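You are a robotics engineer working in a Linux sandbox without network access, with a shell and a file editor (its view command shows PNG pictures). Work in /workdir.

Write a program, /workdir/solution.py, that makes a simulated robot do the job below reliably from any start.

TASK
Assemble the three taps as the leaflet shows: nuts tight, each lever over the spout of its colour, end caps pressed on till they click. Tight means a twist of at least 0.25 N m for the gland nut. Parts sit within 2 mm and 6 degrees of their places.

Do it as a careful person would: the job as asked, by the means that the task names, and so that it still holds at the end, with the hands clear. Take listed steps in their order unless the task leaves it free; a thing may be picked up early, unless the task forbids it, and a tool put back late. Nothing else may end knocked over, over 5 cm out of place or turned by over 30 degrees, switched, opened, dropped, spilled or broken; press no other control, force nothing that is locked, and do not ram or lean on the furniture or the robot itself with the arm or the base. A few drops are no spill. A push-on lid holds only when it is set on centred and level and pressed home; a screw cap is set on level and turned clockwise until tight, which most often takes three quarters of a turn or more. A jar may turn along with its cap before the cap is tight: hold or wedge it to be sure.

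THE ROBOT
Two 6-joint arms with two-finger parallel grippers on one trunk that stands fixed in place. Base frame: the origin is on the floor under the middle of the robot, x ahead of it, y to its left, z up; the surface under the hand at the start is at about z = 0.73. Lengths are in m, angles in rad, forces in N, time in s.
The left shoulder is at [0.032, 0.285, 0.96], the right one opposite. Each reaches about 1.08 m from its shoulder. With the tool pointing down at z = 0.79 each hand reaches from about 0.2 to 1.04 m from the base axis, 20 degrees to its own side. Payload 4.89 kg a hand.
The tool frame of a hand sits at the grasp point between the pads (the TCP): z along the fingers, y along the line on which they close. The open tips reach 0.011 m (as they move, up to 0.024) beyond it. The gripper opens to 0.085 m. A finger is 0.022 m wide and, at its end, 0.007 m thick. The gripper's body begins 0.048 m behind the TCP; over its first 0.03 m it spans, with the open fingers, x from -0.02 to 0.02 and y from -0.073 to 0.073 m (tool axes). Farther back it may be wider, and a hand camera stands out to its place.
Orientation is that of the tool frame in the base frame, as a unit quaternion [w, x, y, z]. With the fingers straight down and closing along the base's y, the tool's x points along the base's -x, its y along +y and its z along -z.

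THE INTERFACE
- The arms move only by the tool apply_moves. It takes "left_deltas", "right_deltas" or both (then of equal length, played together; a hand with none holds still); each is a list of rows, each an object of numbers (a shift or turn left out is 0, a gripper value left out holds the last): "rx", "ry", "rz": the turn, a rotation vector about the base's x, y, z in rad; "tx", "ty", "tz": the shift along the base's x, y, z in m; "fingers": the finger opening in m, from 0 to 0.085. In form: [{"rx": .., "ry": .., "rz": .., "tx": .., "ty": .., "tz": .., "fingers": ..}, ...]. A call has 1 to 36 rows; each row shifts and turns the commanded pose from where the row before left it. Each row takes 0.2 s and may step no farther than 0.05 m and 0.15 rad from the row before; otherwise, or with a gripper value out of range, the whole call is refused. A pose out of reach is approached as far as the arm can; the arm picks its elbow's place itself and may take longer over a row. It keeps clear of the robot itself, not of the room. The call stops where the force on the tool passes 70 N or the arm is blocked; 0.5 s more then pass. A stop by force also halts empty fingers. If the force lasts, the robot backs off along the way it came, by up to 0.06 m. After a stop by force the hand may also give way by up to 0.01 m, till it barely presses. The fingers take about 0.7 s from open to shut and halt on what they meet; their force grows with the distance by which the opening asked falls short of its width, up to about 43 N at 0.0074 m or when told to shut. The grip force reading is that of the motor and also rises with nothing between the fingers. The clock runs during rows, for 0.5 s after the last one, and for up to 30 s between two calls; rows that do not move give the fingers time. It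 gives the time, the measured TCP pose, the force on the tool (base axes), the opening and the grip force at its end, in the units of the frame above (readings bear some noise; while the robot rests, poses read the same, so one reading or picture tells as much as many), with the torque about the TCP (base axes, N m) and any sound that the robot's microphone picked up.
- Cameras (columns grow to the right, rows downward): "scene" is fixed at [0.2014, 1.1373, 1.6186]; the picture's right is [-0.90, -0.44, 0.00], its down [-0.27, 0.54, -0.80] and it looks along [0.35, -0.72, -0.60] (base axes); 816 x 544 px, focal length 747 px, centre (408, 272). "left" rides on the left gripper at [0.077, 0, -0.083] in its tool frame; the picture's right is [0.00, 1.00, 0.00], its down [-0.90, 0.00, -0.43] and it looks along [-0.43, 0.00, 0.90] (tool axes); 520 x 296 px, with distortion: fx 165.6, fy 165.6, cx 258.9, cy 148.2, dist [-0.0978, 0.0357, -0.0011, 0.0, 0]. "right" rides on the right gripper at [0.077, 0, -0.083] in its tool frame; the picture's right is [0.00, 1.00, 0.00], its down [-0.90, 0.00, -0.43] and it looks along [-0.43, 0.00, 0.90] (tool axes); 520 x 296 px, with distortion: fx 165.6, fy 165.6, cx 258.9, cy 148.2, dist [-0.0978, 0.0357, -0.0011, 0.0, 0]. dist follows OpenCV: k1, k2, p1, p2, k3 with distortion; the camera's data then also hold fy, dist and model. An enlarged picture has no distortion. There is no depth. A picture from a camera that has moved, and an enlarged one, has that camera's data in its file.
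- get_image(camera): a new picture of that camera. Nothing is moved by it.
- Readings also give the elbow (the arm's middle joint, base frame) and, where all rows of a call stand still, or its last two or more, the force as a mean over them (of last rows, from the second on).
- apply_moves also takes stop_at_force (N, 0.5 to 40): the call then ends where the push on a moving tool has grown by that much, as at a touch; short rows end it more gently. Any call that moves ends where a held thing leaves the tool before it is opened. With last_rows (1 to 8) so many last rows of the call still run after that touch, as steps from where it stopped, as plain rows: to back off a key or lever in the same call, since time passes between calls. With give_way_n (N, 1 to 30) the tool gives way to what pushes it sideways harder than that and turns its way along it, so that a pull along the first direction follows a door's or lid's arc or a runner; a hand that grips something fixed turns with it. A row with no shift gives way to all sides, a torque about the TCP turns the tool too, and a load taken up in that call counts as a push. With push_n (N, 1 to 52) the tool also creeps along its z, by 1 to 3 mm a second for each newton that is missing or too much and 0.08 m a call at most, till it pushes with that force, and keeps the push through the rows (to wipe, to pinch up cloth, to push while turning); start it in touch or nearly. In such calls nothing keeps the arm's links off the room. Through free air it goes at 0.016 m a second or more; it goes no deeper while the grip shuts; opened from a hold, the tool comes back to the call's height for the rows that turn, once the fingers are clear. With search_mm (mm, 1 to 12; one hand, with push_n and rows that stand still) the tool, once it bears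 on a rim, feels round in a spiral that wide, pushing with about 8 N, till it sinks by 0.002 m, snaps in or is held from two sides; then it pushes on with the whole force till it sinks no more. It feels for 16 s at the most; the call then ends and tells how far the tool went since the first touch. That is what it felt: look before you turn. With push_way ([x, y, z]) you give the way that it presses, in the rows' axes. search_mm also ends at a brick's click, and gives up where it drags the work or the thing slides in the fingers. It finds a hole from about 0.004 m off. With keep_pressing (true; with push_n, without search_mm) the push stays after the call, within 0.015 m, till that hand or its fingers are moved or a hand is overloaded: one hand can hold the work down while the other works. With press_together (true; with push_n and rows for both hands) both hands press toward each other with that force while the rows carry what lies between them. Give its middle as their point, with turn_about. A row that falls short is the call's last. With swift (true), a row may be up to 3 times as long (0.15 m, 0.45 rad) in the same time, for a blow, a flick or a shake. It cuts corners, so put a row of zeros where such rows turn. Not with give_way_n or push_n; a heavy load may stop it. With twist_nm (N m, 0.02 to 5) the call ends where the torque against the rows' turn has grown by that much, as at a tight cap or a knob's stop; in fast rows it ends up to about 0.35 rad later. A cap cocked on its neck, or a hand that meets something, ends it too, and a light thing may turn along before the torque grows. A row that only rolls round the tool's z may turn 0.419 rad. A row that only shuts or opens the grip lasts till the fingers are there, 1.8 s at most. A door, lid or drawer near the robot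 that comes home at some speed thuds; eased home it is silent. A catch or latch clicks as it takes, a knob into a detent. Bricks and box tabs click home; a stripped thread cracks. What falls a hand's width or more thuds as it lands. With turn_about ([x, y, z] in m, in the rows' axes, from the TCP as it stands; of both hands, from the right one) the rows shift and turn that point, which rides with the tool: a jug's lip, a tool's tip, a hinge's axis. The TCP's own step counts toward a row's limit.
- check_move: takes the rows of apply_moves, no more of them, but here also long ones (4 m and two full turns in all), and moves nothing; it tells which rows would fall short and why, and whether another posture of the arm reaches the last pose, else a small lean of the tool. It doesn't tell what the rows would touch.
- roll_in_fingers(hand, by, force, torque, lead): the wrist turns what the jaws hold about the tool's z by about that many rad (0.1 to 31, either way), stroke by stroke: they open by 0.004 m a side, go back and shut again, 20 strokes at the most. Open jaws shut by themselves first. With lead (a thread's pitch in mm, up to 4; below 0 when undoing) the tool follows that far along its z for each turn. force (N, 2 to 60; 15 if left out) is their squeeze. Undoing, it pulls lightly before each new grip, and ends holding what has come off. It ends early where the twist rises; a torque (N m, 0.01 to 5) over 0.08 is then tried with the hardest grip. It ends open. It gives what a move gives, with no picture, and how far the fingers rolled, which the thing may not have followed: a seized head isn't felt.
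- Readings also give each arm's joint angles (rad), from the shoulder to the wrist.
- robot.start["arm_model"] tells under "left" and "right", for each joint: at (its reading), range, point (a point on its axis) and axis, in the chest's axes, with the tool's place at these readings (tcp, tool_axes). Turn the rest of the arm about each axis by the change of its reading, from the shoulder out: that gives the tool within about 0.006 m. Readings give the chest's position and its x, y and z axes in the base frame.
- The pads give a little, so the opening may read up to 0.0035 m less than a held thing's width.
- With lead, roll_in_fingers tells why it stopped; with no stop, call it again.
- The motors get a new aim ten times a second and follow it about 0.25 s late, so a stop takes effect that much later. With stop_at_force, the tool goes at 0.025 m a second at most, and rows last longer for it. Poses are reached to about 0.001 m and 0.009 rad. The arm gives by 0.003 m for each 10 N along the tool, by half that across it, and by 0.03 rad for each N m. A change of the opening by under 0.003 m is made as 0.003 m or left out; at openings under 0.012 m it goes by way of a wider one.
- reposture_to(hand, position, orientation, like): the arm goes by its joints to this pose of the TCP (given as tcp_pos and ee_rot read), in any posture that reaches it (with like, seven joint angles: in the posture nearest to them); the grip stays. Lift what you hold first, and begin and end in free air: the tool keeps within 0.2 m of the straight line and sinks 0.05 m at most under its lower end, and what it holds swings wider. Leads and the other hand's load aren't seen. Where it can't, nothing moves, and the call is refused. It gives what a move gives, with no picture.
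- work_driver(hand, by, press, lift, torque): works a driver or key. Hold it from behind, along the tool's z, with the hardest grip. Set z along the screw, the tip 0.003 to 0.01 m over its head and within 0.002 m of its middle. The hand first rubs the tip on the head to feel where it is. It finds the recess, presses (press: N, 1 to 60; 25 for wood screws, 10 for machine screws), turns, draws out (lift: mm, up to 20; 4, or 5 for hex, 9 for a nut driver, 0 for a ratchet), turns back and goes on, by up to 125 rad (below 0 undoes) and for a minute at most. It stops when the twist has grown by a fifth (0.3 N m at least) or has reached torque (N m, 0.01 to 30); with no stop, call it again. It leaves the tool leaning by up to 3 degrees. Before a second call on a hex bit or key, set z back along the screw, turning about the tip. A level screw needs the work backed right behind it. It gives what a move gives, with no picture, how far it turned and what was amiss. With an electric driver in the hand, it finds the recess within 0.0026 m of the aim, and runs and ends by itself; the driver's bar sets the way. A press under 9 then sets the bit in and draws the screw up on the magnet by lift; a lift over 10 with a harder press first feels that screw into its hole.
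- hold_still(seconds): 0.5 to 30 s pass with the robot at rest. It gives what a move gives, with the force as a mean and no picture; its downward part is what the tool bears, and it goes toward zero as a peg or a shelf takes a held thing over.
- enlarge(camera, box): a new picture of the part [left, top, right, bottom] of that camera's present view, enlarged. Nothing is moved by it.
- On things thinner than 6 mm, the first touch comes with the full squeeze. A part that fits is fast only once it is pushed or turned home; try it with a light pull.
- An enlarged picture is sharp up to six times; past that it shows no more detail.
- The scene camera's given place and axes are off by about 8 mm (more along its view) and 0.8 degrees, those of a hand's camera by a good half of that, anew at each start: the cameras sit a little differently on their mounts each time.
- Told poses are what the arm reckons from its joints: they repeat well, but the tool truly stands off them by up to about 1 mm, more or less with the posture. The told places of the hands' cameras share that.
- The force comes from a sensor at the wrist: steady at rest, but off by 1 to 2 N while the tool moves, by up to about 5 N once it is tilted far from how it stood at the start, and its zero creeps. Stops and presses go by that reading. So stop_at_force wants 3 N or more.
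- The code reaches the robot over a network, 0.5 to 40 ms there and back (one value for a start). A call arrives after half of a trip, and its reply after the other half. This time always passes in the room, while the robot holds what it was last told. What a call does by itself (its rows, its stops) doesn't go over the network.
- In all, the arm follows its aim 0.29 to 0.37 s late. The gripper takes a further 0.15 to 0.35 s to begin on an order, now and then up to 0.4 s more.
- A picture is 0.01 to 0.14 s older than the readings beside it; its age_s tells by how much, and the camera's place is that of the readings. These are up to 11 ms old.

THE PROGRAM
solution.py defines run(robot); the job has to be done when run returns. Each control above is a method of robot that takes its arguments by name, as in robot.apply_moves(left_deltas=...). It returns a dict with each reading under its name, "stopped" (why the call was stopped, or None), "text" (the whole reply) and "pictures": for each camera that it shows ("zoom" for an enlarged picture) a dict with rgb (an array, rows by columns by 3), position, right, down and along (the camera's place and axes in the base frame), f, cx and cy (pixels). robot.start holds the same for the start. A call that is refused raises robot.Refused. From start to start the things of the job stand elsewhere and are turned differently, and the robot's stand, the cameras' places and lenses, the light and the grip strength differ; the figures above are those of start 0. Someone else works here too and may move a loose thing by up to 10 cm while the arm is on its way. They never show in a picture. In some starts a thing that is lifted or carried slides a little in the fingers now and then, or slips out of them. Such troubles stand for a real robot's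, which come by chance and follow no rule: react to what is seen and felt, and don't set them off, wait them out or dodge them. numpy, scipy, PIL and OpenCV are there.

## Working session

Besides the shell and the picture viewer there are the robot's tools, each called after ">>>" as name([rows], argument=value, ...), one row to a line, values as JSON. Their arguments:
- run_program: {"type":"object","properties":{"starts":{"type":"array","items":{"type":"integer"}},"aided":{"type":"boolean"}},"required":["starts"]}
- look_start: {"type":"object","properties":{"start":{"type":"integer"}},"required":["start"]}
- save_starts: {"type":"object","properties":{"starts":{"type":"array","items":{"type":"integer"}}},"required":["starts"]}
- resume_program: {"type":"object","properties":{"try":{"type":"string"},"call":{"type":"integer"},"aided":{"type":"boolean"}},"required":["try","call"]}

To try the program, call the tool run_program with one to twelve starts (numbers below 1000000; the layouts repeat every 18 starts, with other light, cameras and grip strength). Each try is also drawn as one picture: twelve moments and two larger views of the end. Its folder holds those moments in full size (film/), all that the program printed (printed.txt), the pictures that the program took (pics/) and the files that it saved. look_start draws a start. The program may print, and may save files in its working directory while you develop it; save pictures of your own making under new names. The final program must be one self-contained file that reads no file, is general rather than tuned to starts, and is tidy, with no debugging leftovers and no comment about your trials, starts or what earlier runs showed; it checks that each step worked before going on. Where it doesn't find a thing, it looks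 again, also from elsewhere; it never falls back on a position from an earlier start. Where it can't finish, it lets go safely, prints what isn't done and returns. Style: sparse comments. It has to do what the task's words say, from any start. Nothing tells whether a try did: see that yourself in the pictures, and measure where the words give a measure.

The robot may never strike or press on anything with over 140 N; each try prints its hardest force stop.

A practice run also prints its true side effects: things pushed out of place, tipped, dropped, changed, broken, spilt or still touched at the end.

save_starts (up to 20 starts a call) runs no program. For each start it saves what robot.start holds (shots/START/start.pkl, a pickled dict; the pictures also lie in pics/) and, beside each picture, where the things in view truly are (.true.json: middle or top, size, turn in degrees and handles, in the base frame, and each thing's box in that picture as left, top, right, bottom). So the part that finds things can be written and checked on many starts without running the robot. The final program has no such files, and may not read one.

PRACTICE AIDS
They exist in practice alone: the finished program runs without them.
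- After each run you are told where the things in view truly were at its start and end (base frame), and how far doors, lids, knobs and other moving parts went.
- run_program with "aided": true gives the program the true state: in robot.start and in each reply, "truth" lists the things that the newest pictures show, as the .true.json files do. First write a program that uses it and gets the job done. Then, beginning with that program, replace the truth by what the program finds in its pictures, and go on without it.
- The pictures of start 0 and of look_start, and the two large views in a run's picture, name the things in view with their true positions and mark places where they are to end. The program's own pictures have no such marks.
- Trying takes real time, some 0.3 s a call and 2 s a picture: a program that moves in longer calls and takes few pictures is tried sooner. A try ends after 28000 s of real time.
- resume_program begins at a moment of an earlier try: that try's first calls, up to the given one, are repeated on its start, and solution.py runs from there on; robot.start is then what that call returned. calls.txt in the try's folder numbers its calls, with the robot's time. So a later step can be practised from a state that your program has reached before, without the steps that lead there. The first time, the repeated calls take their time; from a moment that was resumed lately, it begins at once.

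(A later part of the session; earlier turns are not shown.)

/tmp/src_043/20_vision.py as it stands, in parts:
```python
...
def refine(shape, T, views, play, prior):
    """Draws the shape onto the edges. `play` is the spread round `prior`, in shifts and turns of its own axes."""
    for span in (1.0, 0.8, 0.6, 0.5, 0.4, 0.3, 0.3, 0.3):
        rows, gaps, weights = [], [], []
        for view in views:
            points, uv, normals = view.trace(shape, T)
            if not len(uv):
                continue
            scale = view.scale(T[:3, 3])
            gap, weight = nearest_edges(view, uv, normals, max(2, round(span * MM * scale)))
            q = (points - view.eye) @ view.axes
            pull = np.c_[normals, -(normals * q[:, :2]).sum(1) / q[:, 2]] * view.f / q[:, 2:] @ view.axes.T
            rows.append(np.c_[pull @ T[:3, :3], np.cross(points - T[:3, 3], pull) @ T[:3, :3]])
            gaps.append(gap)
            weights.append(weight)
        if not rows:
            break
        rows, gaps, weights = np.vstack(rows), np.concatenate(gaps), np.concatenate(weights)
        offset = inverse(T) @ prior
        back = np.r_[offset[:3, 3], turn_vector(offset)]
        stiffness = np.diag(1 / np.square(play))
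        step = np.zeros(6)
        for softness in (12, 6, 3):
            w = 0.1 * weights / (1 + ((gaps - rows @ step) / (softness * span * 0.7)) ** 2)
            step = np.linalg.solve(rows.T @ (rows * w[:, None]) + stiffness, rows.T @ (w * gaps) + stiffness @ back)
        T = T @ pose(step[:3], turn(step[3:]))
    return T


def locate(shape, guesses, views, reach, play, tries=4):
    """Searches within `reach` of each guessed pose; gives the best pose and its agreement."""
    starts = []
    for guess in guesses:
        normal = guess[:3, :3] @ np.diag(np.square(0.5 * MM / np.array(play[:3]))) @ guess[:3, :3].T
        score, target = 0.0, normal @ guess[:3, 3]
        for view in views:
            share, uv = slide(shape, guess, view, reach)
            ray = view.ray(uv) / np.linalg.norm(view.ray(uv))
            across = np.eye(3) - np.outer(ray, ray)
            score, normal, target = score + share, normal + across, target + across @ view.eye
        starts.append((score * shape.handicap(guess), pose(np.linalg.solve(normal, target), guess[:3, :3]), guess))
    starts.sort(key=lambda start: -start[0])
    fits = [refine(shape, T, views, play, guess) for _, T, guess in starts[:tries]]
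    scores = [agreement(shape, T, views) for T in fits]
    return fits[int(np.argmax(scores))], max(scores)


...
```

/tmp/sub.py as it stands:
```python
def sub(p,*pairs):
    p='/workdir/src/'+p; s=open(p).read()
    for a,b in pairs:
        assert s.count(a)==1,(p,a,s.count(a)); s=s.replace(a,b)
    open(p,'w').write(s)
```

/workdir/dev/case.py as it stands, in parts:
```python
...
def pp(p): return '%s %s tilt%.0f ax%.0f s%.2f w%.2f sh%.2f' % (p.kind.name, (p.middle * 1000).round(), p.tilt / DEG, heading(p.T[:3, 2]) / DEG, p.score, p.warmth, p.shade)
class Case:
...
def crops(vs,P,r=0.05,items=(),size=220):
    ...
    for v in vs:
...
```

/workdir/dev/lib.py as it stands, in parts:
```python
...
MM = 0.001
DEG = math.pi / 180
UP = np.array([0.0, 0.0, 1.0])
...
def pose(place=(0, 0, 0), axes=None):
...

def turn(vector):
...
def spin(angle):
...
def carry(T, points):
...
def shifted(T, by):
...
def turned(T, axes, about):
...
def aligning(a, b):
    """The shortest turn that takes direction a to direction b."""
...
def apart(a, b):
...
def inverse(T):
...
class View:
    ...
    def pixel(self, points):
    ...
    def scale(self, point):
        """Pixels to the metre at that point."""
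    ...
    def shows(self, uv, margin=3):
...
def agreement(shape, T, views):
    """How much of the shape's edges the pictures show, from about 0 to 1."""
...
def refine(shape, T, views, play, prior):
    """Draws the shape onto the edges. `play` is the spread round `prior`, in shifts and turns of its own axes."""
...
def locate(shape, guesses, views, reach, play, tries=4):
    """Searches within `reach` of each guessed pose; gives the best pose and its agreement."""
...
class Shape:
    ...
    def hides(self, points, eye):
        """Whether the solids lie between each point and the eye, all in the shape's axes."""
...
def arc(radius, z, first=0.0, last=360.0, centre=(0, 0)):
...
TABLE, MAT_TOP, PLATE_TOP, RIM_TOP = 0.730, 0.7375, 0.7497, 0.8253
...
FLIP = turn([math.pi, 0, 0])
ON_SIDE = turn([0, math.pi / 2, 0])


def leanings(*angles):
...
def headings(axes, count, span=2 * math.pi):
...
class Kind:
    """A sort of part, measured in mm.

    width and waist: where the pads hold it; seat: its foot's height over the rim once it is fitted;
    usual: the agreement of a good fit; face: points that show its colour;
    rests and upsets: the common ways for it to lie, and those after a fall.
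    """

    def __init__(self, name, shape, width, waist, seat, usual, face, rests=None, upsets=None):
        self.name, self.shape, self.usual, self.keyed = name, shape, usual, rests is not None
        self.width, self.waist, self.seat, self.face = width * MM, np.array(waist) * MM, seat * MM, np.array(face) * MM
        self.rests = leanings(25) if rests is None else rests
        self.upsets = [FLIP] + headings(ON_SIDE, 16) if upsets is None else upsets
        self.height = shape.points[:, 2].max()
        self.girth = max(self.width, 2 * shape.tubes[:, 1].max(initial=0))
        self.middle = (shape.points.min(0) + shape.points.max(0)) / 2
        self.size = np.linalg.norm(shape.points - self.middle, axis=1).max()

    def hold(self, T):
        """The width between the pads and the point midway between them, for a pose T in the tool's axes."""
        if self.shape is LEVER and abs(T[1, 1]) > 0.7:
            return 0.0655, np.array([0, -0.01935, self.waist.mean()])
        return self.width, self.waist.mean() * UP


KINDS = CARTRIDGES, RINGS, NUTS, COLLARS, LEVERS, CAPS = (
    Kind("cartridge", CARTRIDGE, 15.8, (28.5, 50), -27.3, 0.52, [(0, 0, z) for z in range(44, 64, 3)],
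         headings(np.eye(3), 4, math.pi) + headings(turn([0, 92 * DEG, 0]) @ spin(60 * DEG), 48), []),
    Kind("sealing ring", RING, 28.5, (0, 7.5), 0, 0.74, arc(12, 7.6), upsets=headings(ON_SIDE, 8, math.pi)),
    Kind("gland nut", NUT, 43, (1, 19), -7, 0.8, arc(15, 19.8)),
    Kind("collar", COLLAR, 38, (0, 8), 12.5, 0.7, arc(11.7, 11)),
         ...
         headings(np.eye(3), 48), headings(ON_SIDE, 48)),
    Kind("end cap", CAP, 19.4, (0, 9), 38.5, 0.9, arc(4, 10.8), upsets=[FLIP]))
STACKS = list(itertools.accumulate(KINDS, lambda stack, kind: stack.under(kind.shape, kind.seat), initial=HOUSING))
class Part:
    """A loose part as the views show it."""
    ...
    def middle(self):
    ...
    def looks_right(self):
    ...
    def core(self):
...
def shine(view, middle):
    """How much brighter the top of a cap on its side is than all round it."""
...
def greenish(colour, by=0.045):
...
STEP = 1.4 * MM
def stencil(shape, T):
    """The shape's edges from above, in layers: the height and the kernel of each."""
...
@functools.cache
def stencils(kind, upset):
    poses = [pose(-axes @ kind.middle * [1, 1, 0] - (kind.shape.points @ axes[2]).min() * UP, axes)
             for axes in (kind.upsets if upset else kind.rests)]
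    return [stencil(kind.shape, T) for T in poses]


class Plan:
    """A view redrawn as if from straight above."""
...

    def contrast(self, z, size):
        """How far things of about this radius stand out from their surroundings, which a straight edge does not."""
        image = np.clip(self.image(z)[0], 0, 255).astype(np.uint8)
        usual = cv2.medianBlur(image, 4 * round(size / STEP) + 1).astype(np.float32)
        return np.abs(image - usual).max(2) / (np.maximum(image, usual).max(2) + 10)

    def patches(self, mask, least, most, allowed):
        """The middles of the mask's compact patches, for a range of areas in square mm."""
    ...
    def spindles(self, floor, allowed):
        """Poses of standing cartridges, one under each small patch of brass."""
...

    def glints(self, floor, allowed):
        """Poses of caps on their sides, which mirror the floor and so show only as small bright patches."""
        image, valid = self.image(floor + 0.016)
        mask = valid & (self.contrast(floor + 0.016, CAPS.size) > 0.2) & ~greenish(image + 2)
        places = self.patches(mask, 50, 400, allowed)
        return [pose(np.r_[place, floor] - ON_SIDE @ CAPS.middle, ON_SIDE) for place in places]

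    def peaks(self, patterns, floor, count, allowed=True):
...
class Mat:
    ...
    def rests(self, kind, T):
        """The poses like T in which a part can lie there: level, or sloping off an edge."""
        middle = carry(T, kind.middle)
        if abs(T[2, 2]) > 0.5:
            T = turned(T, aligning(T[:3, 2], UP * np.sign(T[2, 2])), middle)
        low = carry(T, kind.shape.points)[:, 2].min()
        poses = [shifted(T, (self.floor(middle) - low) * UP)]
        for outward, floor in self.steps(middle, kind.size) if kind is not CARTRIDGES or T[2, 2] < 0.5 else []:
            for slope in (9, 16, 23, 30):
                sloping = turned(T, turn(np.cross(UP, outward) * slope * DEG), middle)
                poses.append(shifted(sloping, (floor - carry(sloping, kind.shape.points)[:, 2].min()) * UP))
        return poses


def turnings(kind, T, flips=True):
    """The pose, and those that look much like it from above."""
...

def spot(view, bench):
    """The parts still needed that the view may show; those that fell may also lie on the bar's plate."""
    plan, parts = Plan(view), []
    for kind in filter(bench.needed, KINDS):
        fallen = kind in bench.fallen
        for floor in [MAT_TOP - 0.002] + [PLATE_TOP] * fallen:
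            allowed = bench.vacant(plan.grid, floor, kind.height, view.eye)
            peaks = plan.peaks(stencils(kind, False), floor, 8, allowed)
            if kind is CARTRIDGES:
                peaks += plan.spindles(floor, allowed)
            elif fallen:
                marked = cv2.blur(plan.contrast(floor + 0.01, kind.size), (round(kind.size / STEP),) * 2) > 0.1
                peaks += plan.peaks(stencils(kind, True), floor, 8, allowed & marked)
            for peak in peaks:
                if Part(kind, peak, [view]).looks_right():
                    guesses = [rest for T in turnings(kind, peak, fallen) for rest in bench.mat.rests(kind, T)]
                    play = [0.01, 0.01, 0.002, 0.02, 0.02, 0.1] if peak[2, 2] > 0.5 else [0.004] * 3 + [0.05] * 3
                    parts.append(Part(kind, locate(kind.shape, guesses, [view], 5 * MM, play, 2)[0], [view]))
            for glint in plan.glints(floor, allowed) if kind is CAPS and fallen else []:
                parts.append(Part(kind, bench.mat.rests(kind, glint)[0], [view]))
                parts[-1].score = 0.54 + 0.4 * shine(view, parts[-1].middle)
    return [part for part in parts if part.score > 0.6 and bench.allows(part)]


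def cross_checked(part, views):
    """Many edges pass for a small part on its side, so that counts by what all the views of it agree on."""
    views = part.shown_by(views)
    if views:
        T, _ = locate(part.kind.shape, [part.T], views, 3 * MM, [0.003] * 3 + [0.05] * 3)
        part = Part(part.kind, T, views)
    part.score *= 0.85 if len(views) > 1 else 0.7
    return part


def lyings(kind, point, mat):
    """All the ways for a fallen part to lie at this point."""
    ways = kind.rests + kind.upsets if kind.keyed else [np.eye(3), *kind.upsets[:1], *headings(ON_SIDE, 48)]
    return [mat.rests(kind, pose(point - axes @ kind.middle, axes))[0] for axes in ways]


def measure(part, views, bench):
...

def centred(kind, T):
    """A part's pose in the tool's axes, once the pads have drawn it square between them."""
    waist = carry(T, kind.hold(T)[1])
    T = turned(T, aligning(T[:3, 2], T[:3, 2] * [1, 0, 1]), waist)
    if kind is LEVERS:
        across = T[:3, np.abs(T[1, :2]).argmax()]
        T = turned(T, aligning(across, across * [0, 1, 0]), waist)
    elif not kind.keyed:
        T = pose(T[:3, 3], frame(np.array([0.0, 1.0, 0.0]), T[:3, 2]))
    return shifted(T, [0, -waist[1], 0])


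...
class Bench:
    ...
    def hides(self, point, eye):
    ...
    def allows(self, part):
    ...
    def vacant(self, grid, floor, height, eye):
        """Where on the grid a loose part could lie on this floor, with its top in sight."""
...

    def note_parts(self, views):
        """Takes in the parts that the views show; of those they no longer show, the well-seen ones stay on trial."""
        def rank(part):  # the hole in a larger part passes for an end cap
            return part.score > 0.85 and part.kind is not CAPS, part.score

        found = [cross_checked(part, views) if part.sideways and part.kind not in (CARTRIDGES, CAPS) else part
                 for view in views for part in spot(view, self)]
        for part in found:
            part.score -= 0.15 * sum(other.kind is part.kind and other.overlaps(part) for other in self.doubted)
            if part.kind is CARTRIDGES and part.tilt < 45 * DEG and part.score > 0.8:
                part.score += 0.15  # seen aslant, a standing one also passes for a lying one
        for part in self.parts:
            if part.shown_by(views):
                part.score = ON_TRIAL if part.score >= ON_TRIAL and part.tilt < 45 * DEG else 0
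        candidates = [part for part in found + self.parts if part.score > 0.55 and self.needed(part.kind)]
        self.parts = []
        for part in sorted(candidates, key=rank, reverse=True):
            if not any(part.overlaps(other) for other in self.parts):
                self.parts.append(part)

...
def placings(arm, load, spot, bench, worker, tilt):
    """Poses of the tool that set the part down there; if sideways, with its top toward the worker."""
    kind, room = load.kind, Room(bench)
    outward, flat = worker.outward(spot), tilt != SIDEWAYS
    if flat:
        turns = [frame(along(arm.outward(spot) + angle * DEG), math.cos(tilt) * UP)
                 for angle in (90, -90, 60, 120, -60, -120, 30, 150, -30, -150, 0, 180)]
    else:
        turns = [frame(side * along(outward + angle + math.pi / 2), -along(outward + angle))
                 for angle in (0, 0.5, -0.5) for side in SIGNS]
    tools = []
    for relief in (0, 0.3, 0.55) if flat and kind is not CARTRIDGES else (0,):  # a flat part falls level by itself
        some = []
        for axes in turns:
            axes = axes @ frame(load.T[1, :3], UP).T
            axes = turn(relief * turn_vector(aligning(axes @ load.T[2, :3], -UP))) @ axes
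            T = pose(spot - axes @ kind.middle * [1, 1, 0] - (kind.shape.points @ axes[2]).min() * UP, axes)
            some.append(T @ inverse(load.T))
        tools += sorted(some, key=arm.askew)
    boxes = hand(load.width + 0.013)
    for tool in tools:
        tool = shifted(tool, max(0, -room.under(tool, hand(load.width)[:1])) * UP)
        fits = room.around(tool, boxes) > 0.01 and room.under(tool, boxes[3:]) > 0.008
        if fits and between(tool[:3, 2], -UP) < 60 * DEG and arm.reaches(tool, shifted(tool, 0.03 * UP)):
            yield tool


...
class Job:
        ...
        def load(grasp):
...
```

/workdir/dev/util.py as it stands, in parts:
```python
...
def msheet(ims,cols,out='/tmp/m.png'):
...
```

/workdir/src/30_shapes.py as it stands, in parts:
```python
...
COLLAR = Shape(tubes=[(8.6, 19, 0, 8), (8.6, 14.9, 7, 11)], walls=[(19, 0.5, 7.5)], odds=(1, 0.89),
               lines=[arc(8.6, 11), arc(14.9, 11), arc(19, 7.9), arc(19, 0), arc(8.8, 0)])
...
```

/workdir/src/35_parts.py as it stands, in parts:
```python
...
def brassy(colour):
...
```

```bash
cd /workdir; cat > /tmp/ed6.py <<'EOF'
import sys; sys.path.insert(0,'/tmp')
from sub import sub
sub('35_parts.py',
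('''    rests and upsets: the common ways for it to lie, and those after a fall.
''','''    rests and upsets: the common ways for it to lie, and the further ones after a fall.
'''),
('''        self.upsets = [FLIP] + headings(ON_SIDE, 16) if upsets is None else upsets
''','''        self.upsets = [FLIP] + headings(ON_SIDE, 48) if upsets is None else upsets
'''),
('upsets=headings(ON_SIDE, 8, math.pi)),','upsets=headings(ON_SIDE, 24, math.pi)),'),
('arc(4, 10.8), upsets=[FLIP]))','arc(4, 10.8)))'),
('''def stencils(kind, upset):
    poses = [pose(-axes @ kind.middle * [1, 1, 0] - (kind.shape.points @ axes[2]).min() * UP, axes)
             for axes in (kind.upsets if upset else kind.rests)]
    return [stencil(kind.shape, T) for T in poses]
''','''def stencils(kind):
    return [stencil(kind.shape, kind.lying(axes, np.zeros(3))) for axes in kind.rests]
'''),
('''    def hold(self, T):
''','''    def lying(self, axes, point):
        """The pose in which it touches a floor through the point, with its middle over that."""
        return pose(point - axes @ self.middle * [1, 1, 0] - (self.shape.points @ axes[2]).min() * UP, axes)

    def hold(self, T):
'''),
('''    def contrast(self, z, size):
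        """How far things of about this radius stand out from their surroundings, which a straight edge does not."""
        image = np.clip(self.image(z)[0], 0, 255).astype(np.uint8)
        usual = cv2.medianBlur(image, 4 * round(size / STEP) + 1).astype(np.float32)
        return np.abs(image - usual).max(2) / (np.maximum(image, usual).max(2) + 10)

''',''),
('''    def glints(self, floor, allowed):
        """Poses of caps on their sides, which mirror the floor and so show only as small bright patches."""
        image, valid = self.image(floor + 0.016)
        mask = valid & (self.contrast(floor + 0.016, CAPS.size) > 0.2) & ~greenish(image + 2)
        places = self.patches(mask, 50, 400, allowed)
        return [pose(np.r_[place, floor] - ON_SIDE @ CAPS.middle, ON_SIDE) for place in places]
''','''    def strays(self, size, floor, allowed):
        """The places of things up to this radius that stand out from the floor, which a straight edge does not."""
        image, valid = self.image(floor + 0.016)
        usual = cv2.medianBlur(np.clip(image, 0, 255).astype(np.uint8), 4 * round(size / STEP) + 1)
        contrast = np.abs(image - usual).max(2) / (np.maximum(image, usual).max(2) + 10)
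        mask = valid & allowed & (contrast > 0.2) & ~greenish(image + 2)
        return [np.r_[place, floor] for place in self.patches(mask, 50, 3.4 * (size / MM) ** 2, allowed)]
'''),
('''        low = carry(T, kind.shape.points)[:, 2].min()
        poses = [shifted(T, (self.floor(middle) - low) * UP)]
''','''        poses = [kind.lying(T[:3, :3], np.r_[middle[:2], self.floor(middle)])]
'''),
('''                sloping = turned(T, turn(np.cross(UP, outward) * slope * DEG), middle)
                poses.append(shifted(sloping, (floor - carry(sloping, kind.shape.points)[:, 2].min()) * UP))
''','''                poses.append(kind.lying(turn(np.cross(UP, outward) * slope * DEG) @ T[:3, :3], np.r_[middle[:2], floor]))
'''))
s=open('/workdir/src/35_parts.py').read()
a=s.index('def spot(view, bench):'); b=s.index('def centred(kind, T):')
s=s[:a]+'''def spot(view, bench):
    """The parts still needed that the view may show, and for each kind that fell, the places where something lies."""
    plan, parts, strays = Plan(view), [], []
    for kind in filter(bench.needed, KINDS):
        fallen = kind in bench.fallen
        for floor in [MAT_TOP - 0.002] + [PLATE_TOP] * fallen:
            allowed = bench.vacant(plan.grid, floor, kind.height, view.eye)
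            peaks = plan.peaks(stencils(kind), floor, 8, allowed)
            for peak in peaks + (plan.spindles(floor, allowed) if kind is CARTRIDGES else []):
                if Part(kind, peak, [view]).looks_right():
                    guesses = [rest for T in turnings(kind, peak, fallen) for rest in bench.mat.rests(kind, T)]
                    play = [0.01, 0.01, 0.002, 0.02, 0.02, 0.1] if peak[2, 2] > 0.5 else [0.004] * 3 + [0.05] * 3
                    parts.append(Part(kind, locate(kind.shape, guesses, [view], 5 * MM, play, 2)[0], [view]))
            for place in plan.strays(kind.size, floor, allowed) if fallen else []:
                strays.append((kind, place))
                if kind is CAPS:
                    parts.append(Part(kind, kind.lying(ON_SIDE, place), [view]))
                    parts[-1].score = 0.54 + 0.4 * shine(view, parts[-1].middle)
    return [part for part in parts if part.score > 0.6 and bench.allows(part)], strays


def fit_fallen(kind, place, views, mat):
    """The best fit among all the ways for a part to lie near the place, also propped up on something."""
    def best(ways, middle, reach):
        guesses = [kind.lying(axes, np.r_[middle[:2], mat.floor(middle)]) for axes in ways]
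        return locate(kind.shape, guesses, views, reach, LOOSELY, 6)

    T, score = best(kind.rests + kind.upsets, place, 0.02)
    rolls = [rolled[:3, :3] for rolled in turnings(kind, T, False)[::3]] if kind is CARTRIDGES else [T[:3, :3]]
    propped = best([lean @ axes for axes in rolls for lean in leanings(12, 24)], carry(T, kind.middle), 0.008)
    return propped if propped[1] > score + 0.02 else (T, score)


def measure(part, views, bench):
    """The part as these close views show it, or None if they do not."""
    kind = part.kind
    guesses = [rest for T in turnings(kind, part.T) for rest in bench.mat.rests(kind, T)]
    if part.sideways and kind is not CAPS:
        guesses += [turned(T, spin(side * angle), part.middle) for T in guesses[::3 if kind is CARTRIDGES else 1]
                    for side in SIGNS for angle in (0.1, 0.2, 0.4)]
    if kind is not CARTRIDGES:
        guesses += [turned(guesses[0], axes, part.middle) for axes in leanings(15)[1:]]
    T, score = locate(kind.shape, guesses + [part.T], views, 0.014, LOOSELY, 6)
    if kind in bench.fallen and score < 0.85 * kind.usual:
        other, other_score = fit_fallen(kind, part.middle, views, bench.mat)
        T = other if other_score > score + 0.03 else T
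    if abs(T[2, 2]) > math.cos(4 * DEG):
        level = turned(T, aligning(T[:3, 2], UP * np.sign(T[2, 2])), carry(T, kind.middle))
        T = refine(kind.shape, level, views, [0.02, 0.02, 0.003, 1e-4, 1e-4, 0.2], level)
    seen = Part(kind, T, views)
    expected = part.score > 0.8 and apart(seen.middle, part.middle) < 0.002
    least = 0.45 if expected or kind is CAPS and seen.sideways else 0.58
    agreed = min(agreement(kind.shape, T, [view]) for view in views) > 0.78 * least * kind.usual
    return seen if agreed and seen.score > least and bench.allows(seen) else None


'''+s[b:]
s=s.replace('''ON_SIDE = turn([0, math.pi / 2, 0])
''','''ON_SIDE = turn([0, math.pi / 2, 0])
LOOSELY = [0.02, 0.02, 0.003, 0.15, 0.15, 0.2]
''')
open('/workdir/src/35_parts.py','w').write(s)
sub('50_bench.py',
('''        found = [cross_checked(part, views) if part.sideways and part.kind not in (CARTRIDGES, CAPS) else part
                 for view in views for part in spot(view, self)]
''','''        found, strays = (sum(lists, []) for lists in zip(*(spot(view, self) for view in views), ([], [])))
        found += self.explain(strays, [part for part in found if rank(part)[0]], views)
'''),
('''    def note_parts(self, views):
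''','''    def explain(self, strays, sure, views):
        """The fallen parts that those places may hold which none of the sure parts takes up."""
        parts, tried = [], []
        for kind, place in strays:
            taken = any(apart(point, place) < 0.6 * part.kind.girth for part in sure for point in part.core())
            if not taken and not any(kind is other and apart(place, near) < 0.012 for other, near in tried):
                tried.append((kind, place))
                showing = [view for view in views if view.shows(view.pixel(place), kind.size * view.scale(place))
                           and not self.hides(place + 0.01 * UP, view.eye)]
                if showing:
                    showing = sorted(showing, key=lambda view: apart(view.eye, place))[:3]
                    parts.append(Part(kind, fit_fallen(kind, place, showing, self.mat)[0], showing))
        return list(filter(self.allows, parts))

    def note_parts(self, views):
'''),
('''            T = pose(spot - axes @ kind.middle * [1, 1, 0] - (kind.shape.points @ axes[2]).min() * UP, axes)
            some.append(T @ inverse(load.T))
''','''            some.append(kind.lying(axes, spot) @ inverse(load.T))
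'''))
EOF
python3 /tmp/ed6.py; dev/build.sh dev/trace.py; cat > /tmp/t1.py <<'EOF'
import sys; sys.path.insert(0,'/workdir/dev')
from case import *
import lib
def test(run,stages,kind,t0,t1,P,both=False):
    c=Case(run,stages,[kind]); P=np.array(P); vs=c.views(t0,t1,both=both); t=time.time()
    ex=Bench.explain
    def spy(s,strays,sure,views):
        f=lib.fit_fallen
        def g(k,place,vv,mat):
            r=f(k,place,vv,mat); p=Part(k,r[0],vv); print('     stray',(place*1000).round(),len(vv),pp(p),s.allows(p),'<<<' if apart(p.middle,P)<.02 else ''); return r
        lib.fit_fallen=g; r=ex(s,strays,sure,views); lib.fit_fallen=f; return r
    Bench.explain=spy; c.bench.note_parts(vs); Bench.explain=ex
    print(run,len(vs),'views %.0f s'%(time.time()-t))
    for p in c.bench.parts:
        if p.kind is kind: print('  ',pp(p),'<<<' if apart(p.middle,P)<.02 else '')
    return c
if __name__=='__main__':
    test('044_start322',[4,4,3],COLLARS,1496,1506,[.742,.042,.756])
    test('044_start325',[1,1,0],CARTRIDGES,321,329,[.905,.103,.757])
    test('043_start301',[3,3,2],NUTS,750,758,[.663,.118,.759])
    test('043_start301',[3,3,2],NUTS,759,787,[.663,.118,.759])
EOF
python3 /tmp/t1.py
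```

```text
     stray [683. -95. 736.] 2 collar [686. -98. 750.] tilt13 ax103 s0.39 w0.02 sh0.90 False 
     stray [686. -18. 736.] 3 collar [687. -19. 747.] tilt12 ax64 s0.37 w0.05 sh0.91 True 
     stray [738.  44. 736.] 2 collar [741.  41. 751.] tilt90 ax169 s0.43 w-0.06 sh1.52 True <<<
     stray [769. 181. 750.] 2 collar [755. 190. 765.] tilt84 ax-5 s0.62 w0.05 sh0.82 False 
     stray [863.  42. 750.] 1 collar [844.  47. 766.] tilt89 ax-92 s0.77 w0.01 sh0.86 False 
     stray [816.  75. 750.] 2 collar [819.  72. 773.] tilt73 ax26 s0.50 w0.06 sh0.97 True 
     stray [866.  73. 750.] 1 collar [831.  83. 823.] tilt90 ax-91 s0.42 w0.36 sh1.36 False 
     stray [860. 173. 750.] 2 collar [834. 179. 774.] tilt80 ax79 s0.23 w0.33 sh0.80 False 
     stray [765. 225. 750.] 3 collar [756. 213. 763.] tilt79 ax4 s0.52 w0.05 sh0.81 True 
     stray [772. 141. 750.] 2 collar [753. 127. 767.] tilt98 ax179 s0.87 w0.05 sh0.81 True 
     stray [864. 146. 750.] 2 collar [840. 153. 808.] tilt66 ax-2 s0.90 w0.04 sh1.05 True 
     stray [863. 270. 750.] 1 collar [861. 272. 774.] tilt67 ax-14 s0.91 w0.04 sh0.96 True 
     stray [769. 324. 750.] 1 collar [768. 325. 767.] tilt97 ax179 s0.96 w0.06 sh1.09 True 
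     stray [817. 330. 750.] 1 collar [818. 305. 809.] tilt86 ax-17 s0.46 w0.06 sh1.27 True 
044_start322 3 views 32 s
   collar [768. 325. 767.] tilt97 ax179 s0.96 w0.06 sh1.09 
   collar [861. 272. 774.] tilt67 ax-14 s0.91 w0.04 sh0.96 
   collar [840. 153. 808.] tilt66 ax-2 s0.90 w0.04 sh1.05 
   collar [753. 127. 767.] tilt98 ax179 s0.87 w0.05 sh0.81 
     stray [904. 102. 736.] 3 cartridge [905. 104. 755.] tilt81 ax0 s0.78 w0.41 sh1.40 True <<<
     stray [843. 115. 750.] 1 cartridge [847. 118. 777.] tilt110 ax83 s0.58 w-0.02 sh1.15 False 
     stray [1033.  -69.  736.] 1 cartridge [1004.  -65.  787.] tilt89 ax72 s0.12 w-0.08 sh1.04 False 
044_start325 3 views 33 s
   cartridge [905. 104. 755.] tilt81 ax0 s0.78 w0.41 sh1.40 <<<
     stray [618.  80. 736.] 1 gland nut [623.  96. 752.] tilt86 ax-11 s0.34 w-0.02 sh0.90 False 
     stray [664. 111. 736.] 1 gland nut [663. 117. 757.] tilt90 ax58 s0.77 w0.26 sh1.73 True <<<
     stray [702. 112. 750.] 2 gland nut [718.  97. 752.] tilt64 ax-96 s0.43 w-0.02 sh1.07 False 
     stray [737. 111. 750.] 2 gland nut [751. 133. 798.] tilt88 ax-13 s0.50 w0.16 sh1.81 False 
     stray [738. 194. 750.] 3 gland nut [738. 180. 742.] tilt79 ax171 s0.33 w0.02 sh0.97 False 
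     stray [703. 198. 750.] 3 gland nut [694. 194. 776.] tilt81 ax-3 s0.38 w0.01 sh1.27 False 
     stray [733. 296. 750.] 3 gland nut [741. 285. 769.] tilt100 ax-1 s0.13 w0.02 sh1.15 False 
     stray [731. 377. 750.] 3 gland nut [741. 355. 792.] tilt91 ax-98 s0.39 w0.02 sh1.20 False 
     stray [765. 371. 750.] 3 gland nut [775. 371. 773.] tilt93 ax-9 s0.56 w0.06 sh0.85 False 
     stray [725.  45. 736.] 1 gland nut [709.  27. 751.] tilt54 ax-101 s0.74 w-0.27 sh1.03 False 
     stray [909. 365. 736.] 2 gland nut [940. 372. 750.] tilt79 ax113 s0.56 w0.05 sh1.20 False 
     stray [717. 288. 750.] 3 gland nut [734. 302. 777.] tilt30 ax-155 s0.29 w0.02 sh1.68 False 
     stray [794. 269. 750.] 2 gland nut [803. 284. 785.] tilt75 ax-7 s0.63 w0.01 sh1.10 False 
     stray [905. 230. 736.] 2 gland nut [929. 225. 737.] tilt93 ax93 s0.50 w0.05 sh1.10 False 
     stray [911. 248. 736.] 1 gland nut [926. 249. 756.] tilt90 ax92 s0.63 w0.02 sh1.29 False 
     stray [797. 257. 750.] 1 gland nut [803. 255. 761.] tilt70 ax-4 s0.68 w-0.02 sh0.73 False 
     stray [808. 359. 750.] 1 gland nut [793. 357. 759.] tilt111 ax81 s0.66 w0.37 sh0.84 False 
     stray [674. 120. 736.] 1 gland nut [662. 120. 764.] tilt91 ax58 s0.77 w0.26 sh1.68 True <<<
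     stray [654. 120. 736.] 1 gland nut [663. 118. 758.] tilt90 ax58 s0.78 w0.26 sh1.72 True <<<
     stray [746. 280. 750.] 3 gland nut [753. 293. 762.] tilt78 ax-5 s0.24 w0.02 sh0.99 False 
043_start301 4 views 46 s
   gland nut [663. 118. 758.] tilt90 ax58 s0.78 w0.26 sh1.72 <<<
     stray [663. 116. 736.] 1 gland nut [663. 117. 761.] tilt86 ax-122 s0.85 w0.14 sh1.78 True <<<
     stray [786. 103. 750.] 1 gland nut [764. 114. 789.] tilt81 ax-100 s0.75 w-0.02 sh1.29 False 
     stray [793. 186. 750.] 3 gland nut [802. 189. 745.] tilt67 ax-6 s0.46 w-0.02 sh1.19 False 
     stray [734. 162. 750.] 2 gland nut [731. 151. 772.] tilt87 ax84 s0.60 w-0.39 sh0.73 False 
     stray [705. 194. 750.] 2 gland nut [701. 179. 788.] tilt89 ax-6 s0.56 w0.02 sh1.51 False 
     stray [744. 211. 750.] 3 gland nut [757. 196. 796.] tilt95 ax171 s0.39 w0.03 sh1.57 False 
     stray [760. 273. 750.] 2 gland nut [766. 277. 803.] tilt103 ax175 s0.81 w0.02 sh1.49 False 
     stray [723. 302. 750.] 3 gland nut [729. 328. 747.] tilt104 ax161 s0.06 w-0.06 sh0.55 False 
     stray [720. 376. 750.] 2 gland nut [721. 367. 773.] tilt93 ax173 s0.56 w-0.02 sh0.80 False 
     stray [899. 322. 736.] 1 gland nut [898. 328. 801.] tilt87 ax14 s0.34 w0.00 sh0.99 False 
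     stray [716. 228. 750.] 3 gland nut [724. 244. 770.] tilt83 ax-93 s0.50 w0.03 sh1.50 False 
     stray [731. 291. 750.] 3 gland nut [740. 282. 780.] tilt119 ax-103 s0.12 w0.02 sh0.91 False 
     stray [751. 320. 750.] 2 gland nut [752. 333. 774.] tilt94 ax-106 s0.74 w0.03 sh1.03 False 
     stray [720. 319. 750.] 3 gland nut [714. 308. 812.] tilt92 ax176 s0.45 w-0.02 sh1.19 False 
     stray [736. 377. 750.] 2 gland nut [735. 388. 755.] tilt117 ax-96 s0.43 w-0.03 sh0.97 False 
     stray [787.  88. 750.] 1 gland nut [771. 108. 765.] tilt167 ax-138 s0.62 w0.03 sh1.49 False 
     stray [702. 113. 750.] 1 gland nut [694. 116. 789.] tilt89 ax-6 s0.71 w0.02 sh1.37 False 
     stray [748. 301. 750.] 3 gland nut [750. 301. 748.] tilt100 ax-5 s0.22 w0.02 sh0.76 False 
     stray [713. 283. 750.] 2 gland nut [711. 279. 795.] tilt89 ax-6 s0.58 w0.01 sh1.17 False 
     stray [805. 287. 750.] 3 gland nut [813. 291. 730.] tilt93 ax166 s0.59 w-0.02 sh1.22 False 
     stray [766. 370. 750.] 1 gland nut [769. 371. 774.] tilt94 ax157 s0.63 w-0.03 sh0.80 False 
043_start301 4 views 52 s
   gland nut [663. 117. 761.] tilt86 ax-122 s0.85 w0.14 sh1.78 <<<
```

```bash
cd /workdir; cat > /tmp/ed7.py <<'EOF'
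import sys; sys.path.insert(0,'/tmp')
from sub import sub
sub('20_vision.py',
('''`play` is the spread round `prior`, in shifts and turns of its own axes."""''','''`play` is the spread round `prior`, in shifts and in turns about its own axes."""'''),
('''        stiffness = np.diag(1 / np.square(play))
''','''        stiffness = np.diag(1 / np.square(play))
        stiffness[:3, :3] = T[:3, :3].T @ stiffness[:3, :3] @ T[:3, :3]
'''),
('''        normal = guess[:3, :3] @ np.diag(np.square(0.5 * MM / np.array(play[:3]))) @ guess[:3, :3].T
''','''        normal = np.diag(np.square(0.5 * MM / np.array(play[:3])))
'''))
sub('35_parts.py',
('''    def strays(self, size, floor, allowed):
        """The places of things up to this radius that stand out from the floor, which a straight edge does not."""
        image, valid = self.image(floor + 0.016)
        usual = cv2.medianBlur(np.clip(image, 0, 255).astype(np.uint8), 4 * round(size / STEP) + 1)
        contrast = np.abs(image - usual).max(2) / (np.maximum(image, usual).max(2) + 10)
        mask = valid & allowed & (contrast > 0.2) & ~greenish(image + 2)
        return [np.r_[place, floor] for place in self.patches(mask, 50, 3.4 * (size / MM) ** 2, allowed)]
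''','''    def strays(self, kind, floor, allowed):
        """Places where something of the kind's size stands out from the floor, as no shadow or straight edge does."""
        image, valid = self.image(floor + 0.016)
        usual = cv2.medianBlur(np.clip(image, 0, 255).astype(np.uint8), 4 * round(kind.size / STEP) + 1) + 0.1
        change = (image - usual) / (np.maximum(image, usual).max(2, keepdims=True) + 10)
        mask = (change.max(2) > 0.2) | (change.min(2) < np.where(greenish(usual), -0.2, -0.5))
        mask = brassy(image + 2) if kind in (CARTRIDGES, NUTS) else mask & ~greenish(image + 2)
        mask &= valid & (cv2.erode(allowed.astype(np.uint8), np.ones((5, 5))) > 0)
        return [np.r_[place, floor] for place in self.patches(mask, 50, 3.4 * (kind.size / MM) ** 2, allowed)]
'''),
('plan.strays(kind.size, floor, allowed)','plan.strays(kind, floor, allowed)'))
EOF
python3 /tmp/ed7.py; dev/build.sh dev/trace.py; python3 /tmp/t1.py
```

```text
     stray [683. -95. 736.] 2 collar [686. -99. 749.] tilt14 ax101 s0.40 w0.02 sh0.90 False 
     stray [686. -18. 736.] 3 collar [687. -19. 747.] tilt13 ax63 s0.37 w0.05 sh0.91 True 
     stray [738.  44. 736.] 2 collar [746.  42. 756.] tilt107 ax-17 s0.48 w-0.07 sh1.24 True <<<
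     stray [863.  38. 750.] 1 collar [843.  48. 769.] tilt90 ax-91 s0.80 w0.01 sh0.87 False 
     stray [866.  73. 750.] 1 collar [866.  93. 769.] tilt91 ax-82 s0.27 w0.34 sh1.35 False 
     stray [779. 159. 750.] 2 collar [753. 149. 769.] tilt98 ax179 s0.90 w0.06 sh0.69 True 
     stray [779.  58. 750.] 2 collar [775.  38. 773.] tilt72 ax-91 s0.54 w0.05 sh0.98 False 
     stray [773. 139. 750.] 2 collar [753. 144. 769.] tilt98 ax179 s0.90 w0.06 sh0.73 True 
     stray [866. 145. 750.] 1 collar [850. 129. 768.] tilt91 ax128 s0.61 w0.40 sh0.93 False 
     stray [773. 254. 750.] 1 collar [766. 252. 768.] tilt98 ax179 s0.66 w0.05 sh1.35 True 
     stray [867. 256. 750.] 1 collar [858. 270. 770.] tilt70 ax2 s0.68 w0.04 sh0.88 True 
     stray [769. 326. 750.] 1 collar [768. 326. 768.] tilt97 ax179 s0.94 w0.06 sh1.09 True 
044_start322 3 views 26 s
   collar [768. 326. 768.] tilt97 ax179 s0.94 w0.06 sh1.09 
   collar [753. 144. 769.] tilt98 ax179 s0.90 w0.06 sh0.73 
   collar [858. 270. 770.] tilt70 ax2 s0.68 w0.04 sh0.88 
   collar [766. 252. 768.] tilt98 ax179 s0.66 w0.05 sh1.35 
     stray [920. 106. 736.] 2 cartridge [906. 104. 754.] tilt81 ax0 s0.79 w0.41 sh1.35 True <<<
     stray [873. 203. 736.] 1 cartridge [854. 181. 759.] tilt100 ax178 s0.65 w0.01 sh1.64 False 
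     stray [853.  56. 750.] 1 cartridge [852.  83. 761.] tilt102 ax179 s0.70 w0.02 sh1.46 False 
     stray [849.  35. 750.] 1 cartridge [852.  46. 759.] tilt102 ax179 s0.51 w-0.07 sh0.76 False 
     stray [893.  89. 736.] 3 cartridge [905. 104. 755.] tilt81 ax-0 s0.79 w0.41 sh1.39 True <<<
044_start325 3 views 35 s
   cartridge [906. 104. 754.] tilt81 ax0 s0.79 w0.41 sh1.35 <<<
     stray [661. 114. 736.] 1 gland nut [663. 118. 759.] tilt90 ax58 s0.78 w0.26 sh1.72 True <<<
043_start301 4 views 20 s
   gland nut [663. 118. 759.] tilt90 ax58 s0.78 w0.26 sh1.72 <<<
     stray [662. 117. 736.] 1 gland nut [663. 117. 760.] tilt86 ax-122 s0.84 w0.14 sh1.76 True <<<
043_start301 4 views 28 s
   gland nut [663. 117. 760.] tilt86 ax-122 s0.84 w0.14 sh1.76 <<<
```

```bash
cd /workdir; cat > /tmp/t2.py <<'EOF'
import sys; sys.path.insert(0,'/workdir/dev')
from case import *
c=Case('044_start322',[4,4,3],[COLLARS]); P=np.array([.742,.042,.756])
vs=c.views(1496,1700,P); print(len(vs))
vv=vs[:6]
T,s=fit_fallen(COLLARS,P,vv,c.bench.mat); print(pp(Part(COLLARS,T,vv)),[round(float(agreement(COLLAR,T,[v]))/.7,2) for v in vs])
ims=crops(vs[:6],P,0.035,[(COLLAR,T)])+crops(vs[:6],P,0.035)
v3=c.views(1496,1506)
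for Q in ([.768,.326,.768],[.753,.144,.769],[.858,.270,.770]):
    Q=np.array(Q); vv=[v for v in v3 if v.shows(v.pixel(Q),20)]
    T,s=fit_fallen(COLLARS,Q,vv[:1],c.bench.mat); ims+=crops(vv[:2],Q,0.035,[(COLLAR,T)])
msheet(ims,6)
EOF
python3 /tmp/t2.py
```

```text
5
collar [756.  46. 753.] tilt83 ax-5 s0.34 w0.05 sh1.13 [0.46, 0.44, -0.0, 0.38, 0.49]Traceback (most recent call last):
  File "/tmp/t2.py", line 11, in <module>
    T,s=fit_fallen(COLLARS,Q,vv[:1],c.bench.mat); ims+=crops(vv[:2],Q,0.035,[(COLLAR,T)])
        ~~~~~~~~~~^^^^^^^^^^^^^^^^^^^^^^^^^^^^^^
  File "/workdir/dev/lib.py", line 788, in fit_fallen
    T, score = best(kind.rests + kind.upsets, place, 0.02)
               ~~~~^^^^^^^^^^^^^^^^^^^^^^^^^^^^^^^^^^^^^^^
  File "/workdir/dev/lib.py", line 786, in best
    return locate(kind.shape, guesses, views, reach, LOOSELY, 6)
  File "/workdir/dev/lib.py", line 293, in locate
    scores = [agreement(shape, T, views) for T in fits]
              ~~~~~~~~~^^^^^^^^^^^^^^^^^
  File "/workdir/dev/lib.py", line 204, in agreement
    return shape.handicap(T) * sum(map(np.sum, shown)) / sum(max(len(edges), shape.least) for edges in shown)
           ~~~~~~~~~~~~~~~~~~~~~~~~~~~~~~~~~~~~~~~~~~~~^~~~~~~~~~~~~~~~~~~~~~~~~~~~~~~~~~~~~~~~~~~~~~~~~~~~~~
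ZeroDivisionError: division by zero
```

View /tmp/m.png

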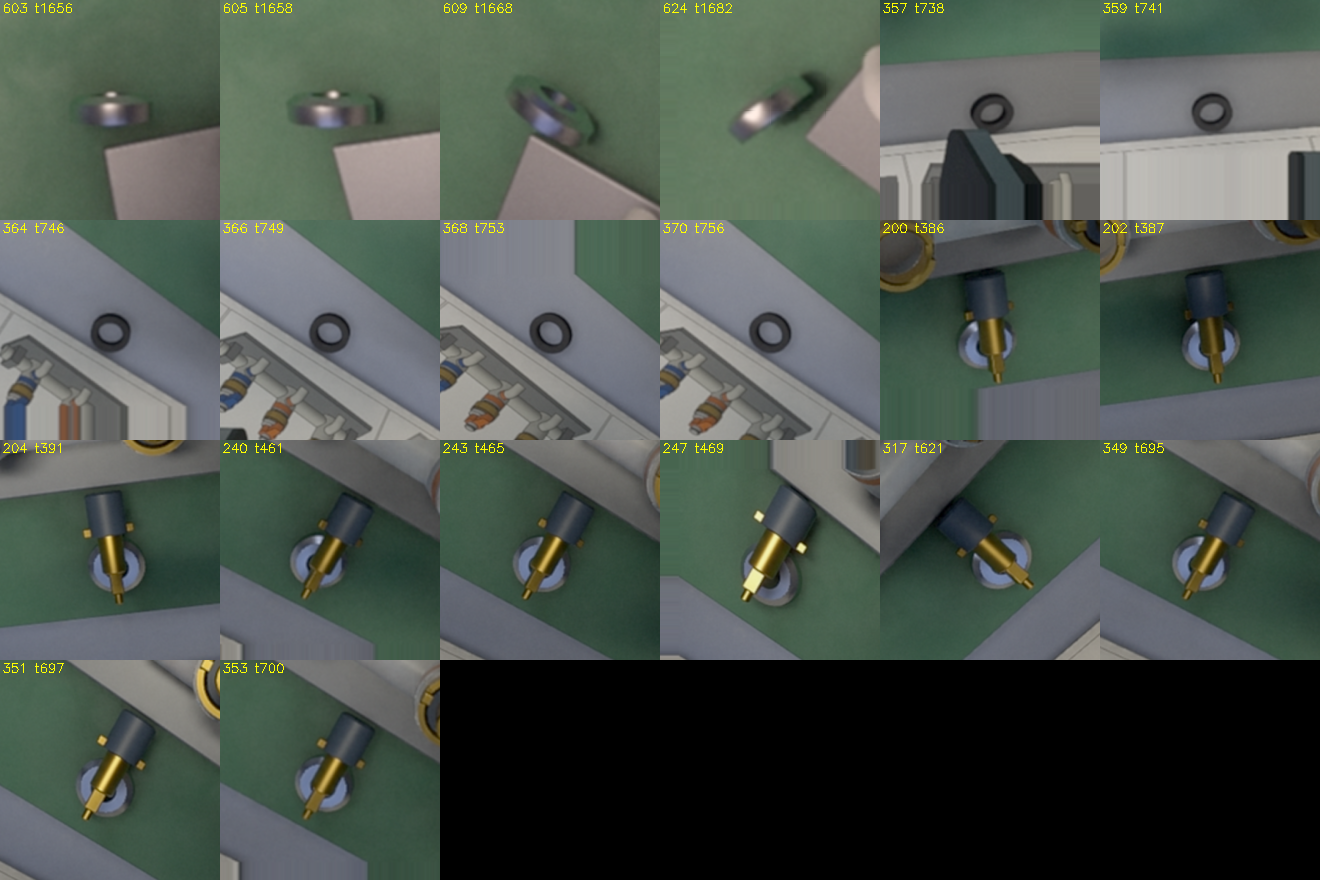

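```bash
cd /workdir && ls && wc src/*.py && diff -rq src /tmp/src_043; cat dev/build.sh
```

```text
__pycache__
dev
pics
runs
shots
solution.py
src
start0
   105    302   2303 src/10_geometry.py
   228   1351  10919 src/20_vision.py
   127   1038   7353 src/30_shapes.py
   388   2441  19036 src/35_parts.py
   248   1385  11831 src/40_arm.py
   353   2320  18392 src/50_bench.py
   668   3574  33466 src/60_job.py
  2117  12411 103300 total
Files src/20_vision.py and /tmp/src_043/20_vision.py differ
Files src/30_shapes.py and /tmp/src_043/30_shapes.py differ
Files src/35_parts.py and /tmp/src_043/35_parts.py differ
Files src/50_bench.py and /tmp/src_043/50_bench.py differ
Files src/60_job.py and /tmp/src_043/60_job.py differ
#!/bin/bash
# build.sh [extra dev files...] : concatenates src (+ extras) into solution.py
cd /workdir; cat src/*.py > dev/lib.py; cat dev/lib.py "$@" > solution.py; python3 -m py_compile solution.py
```

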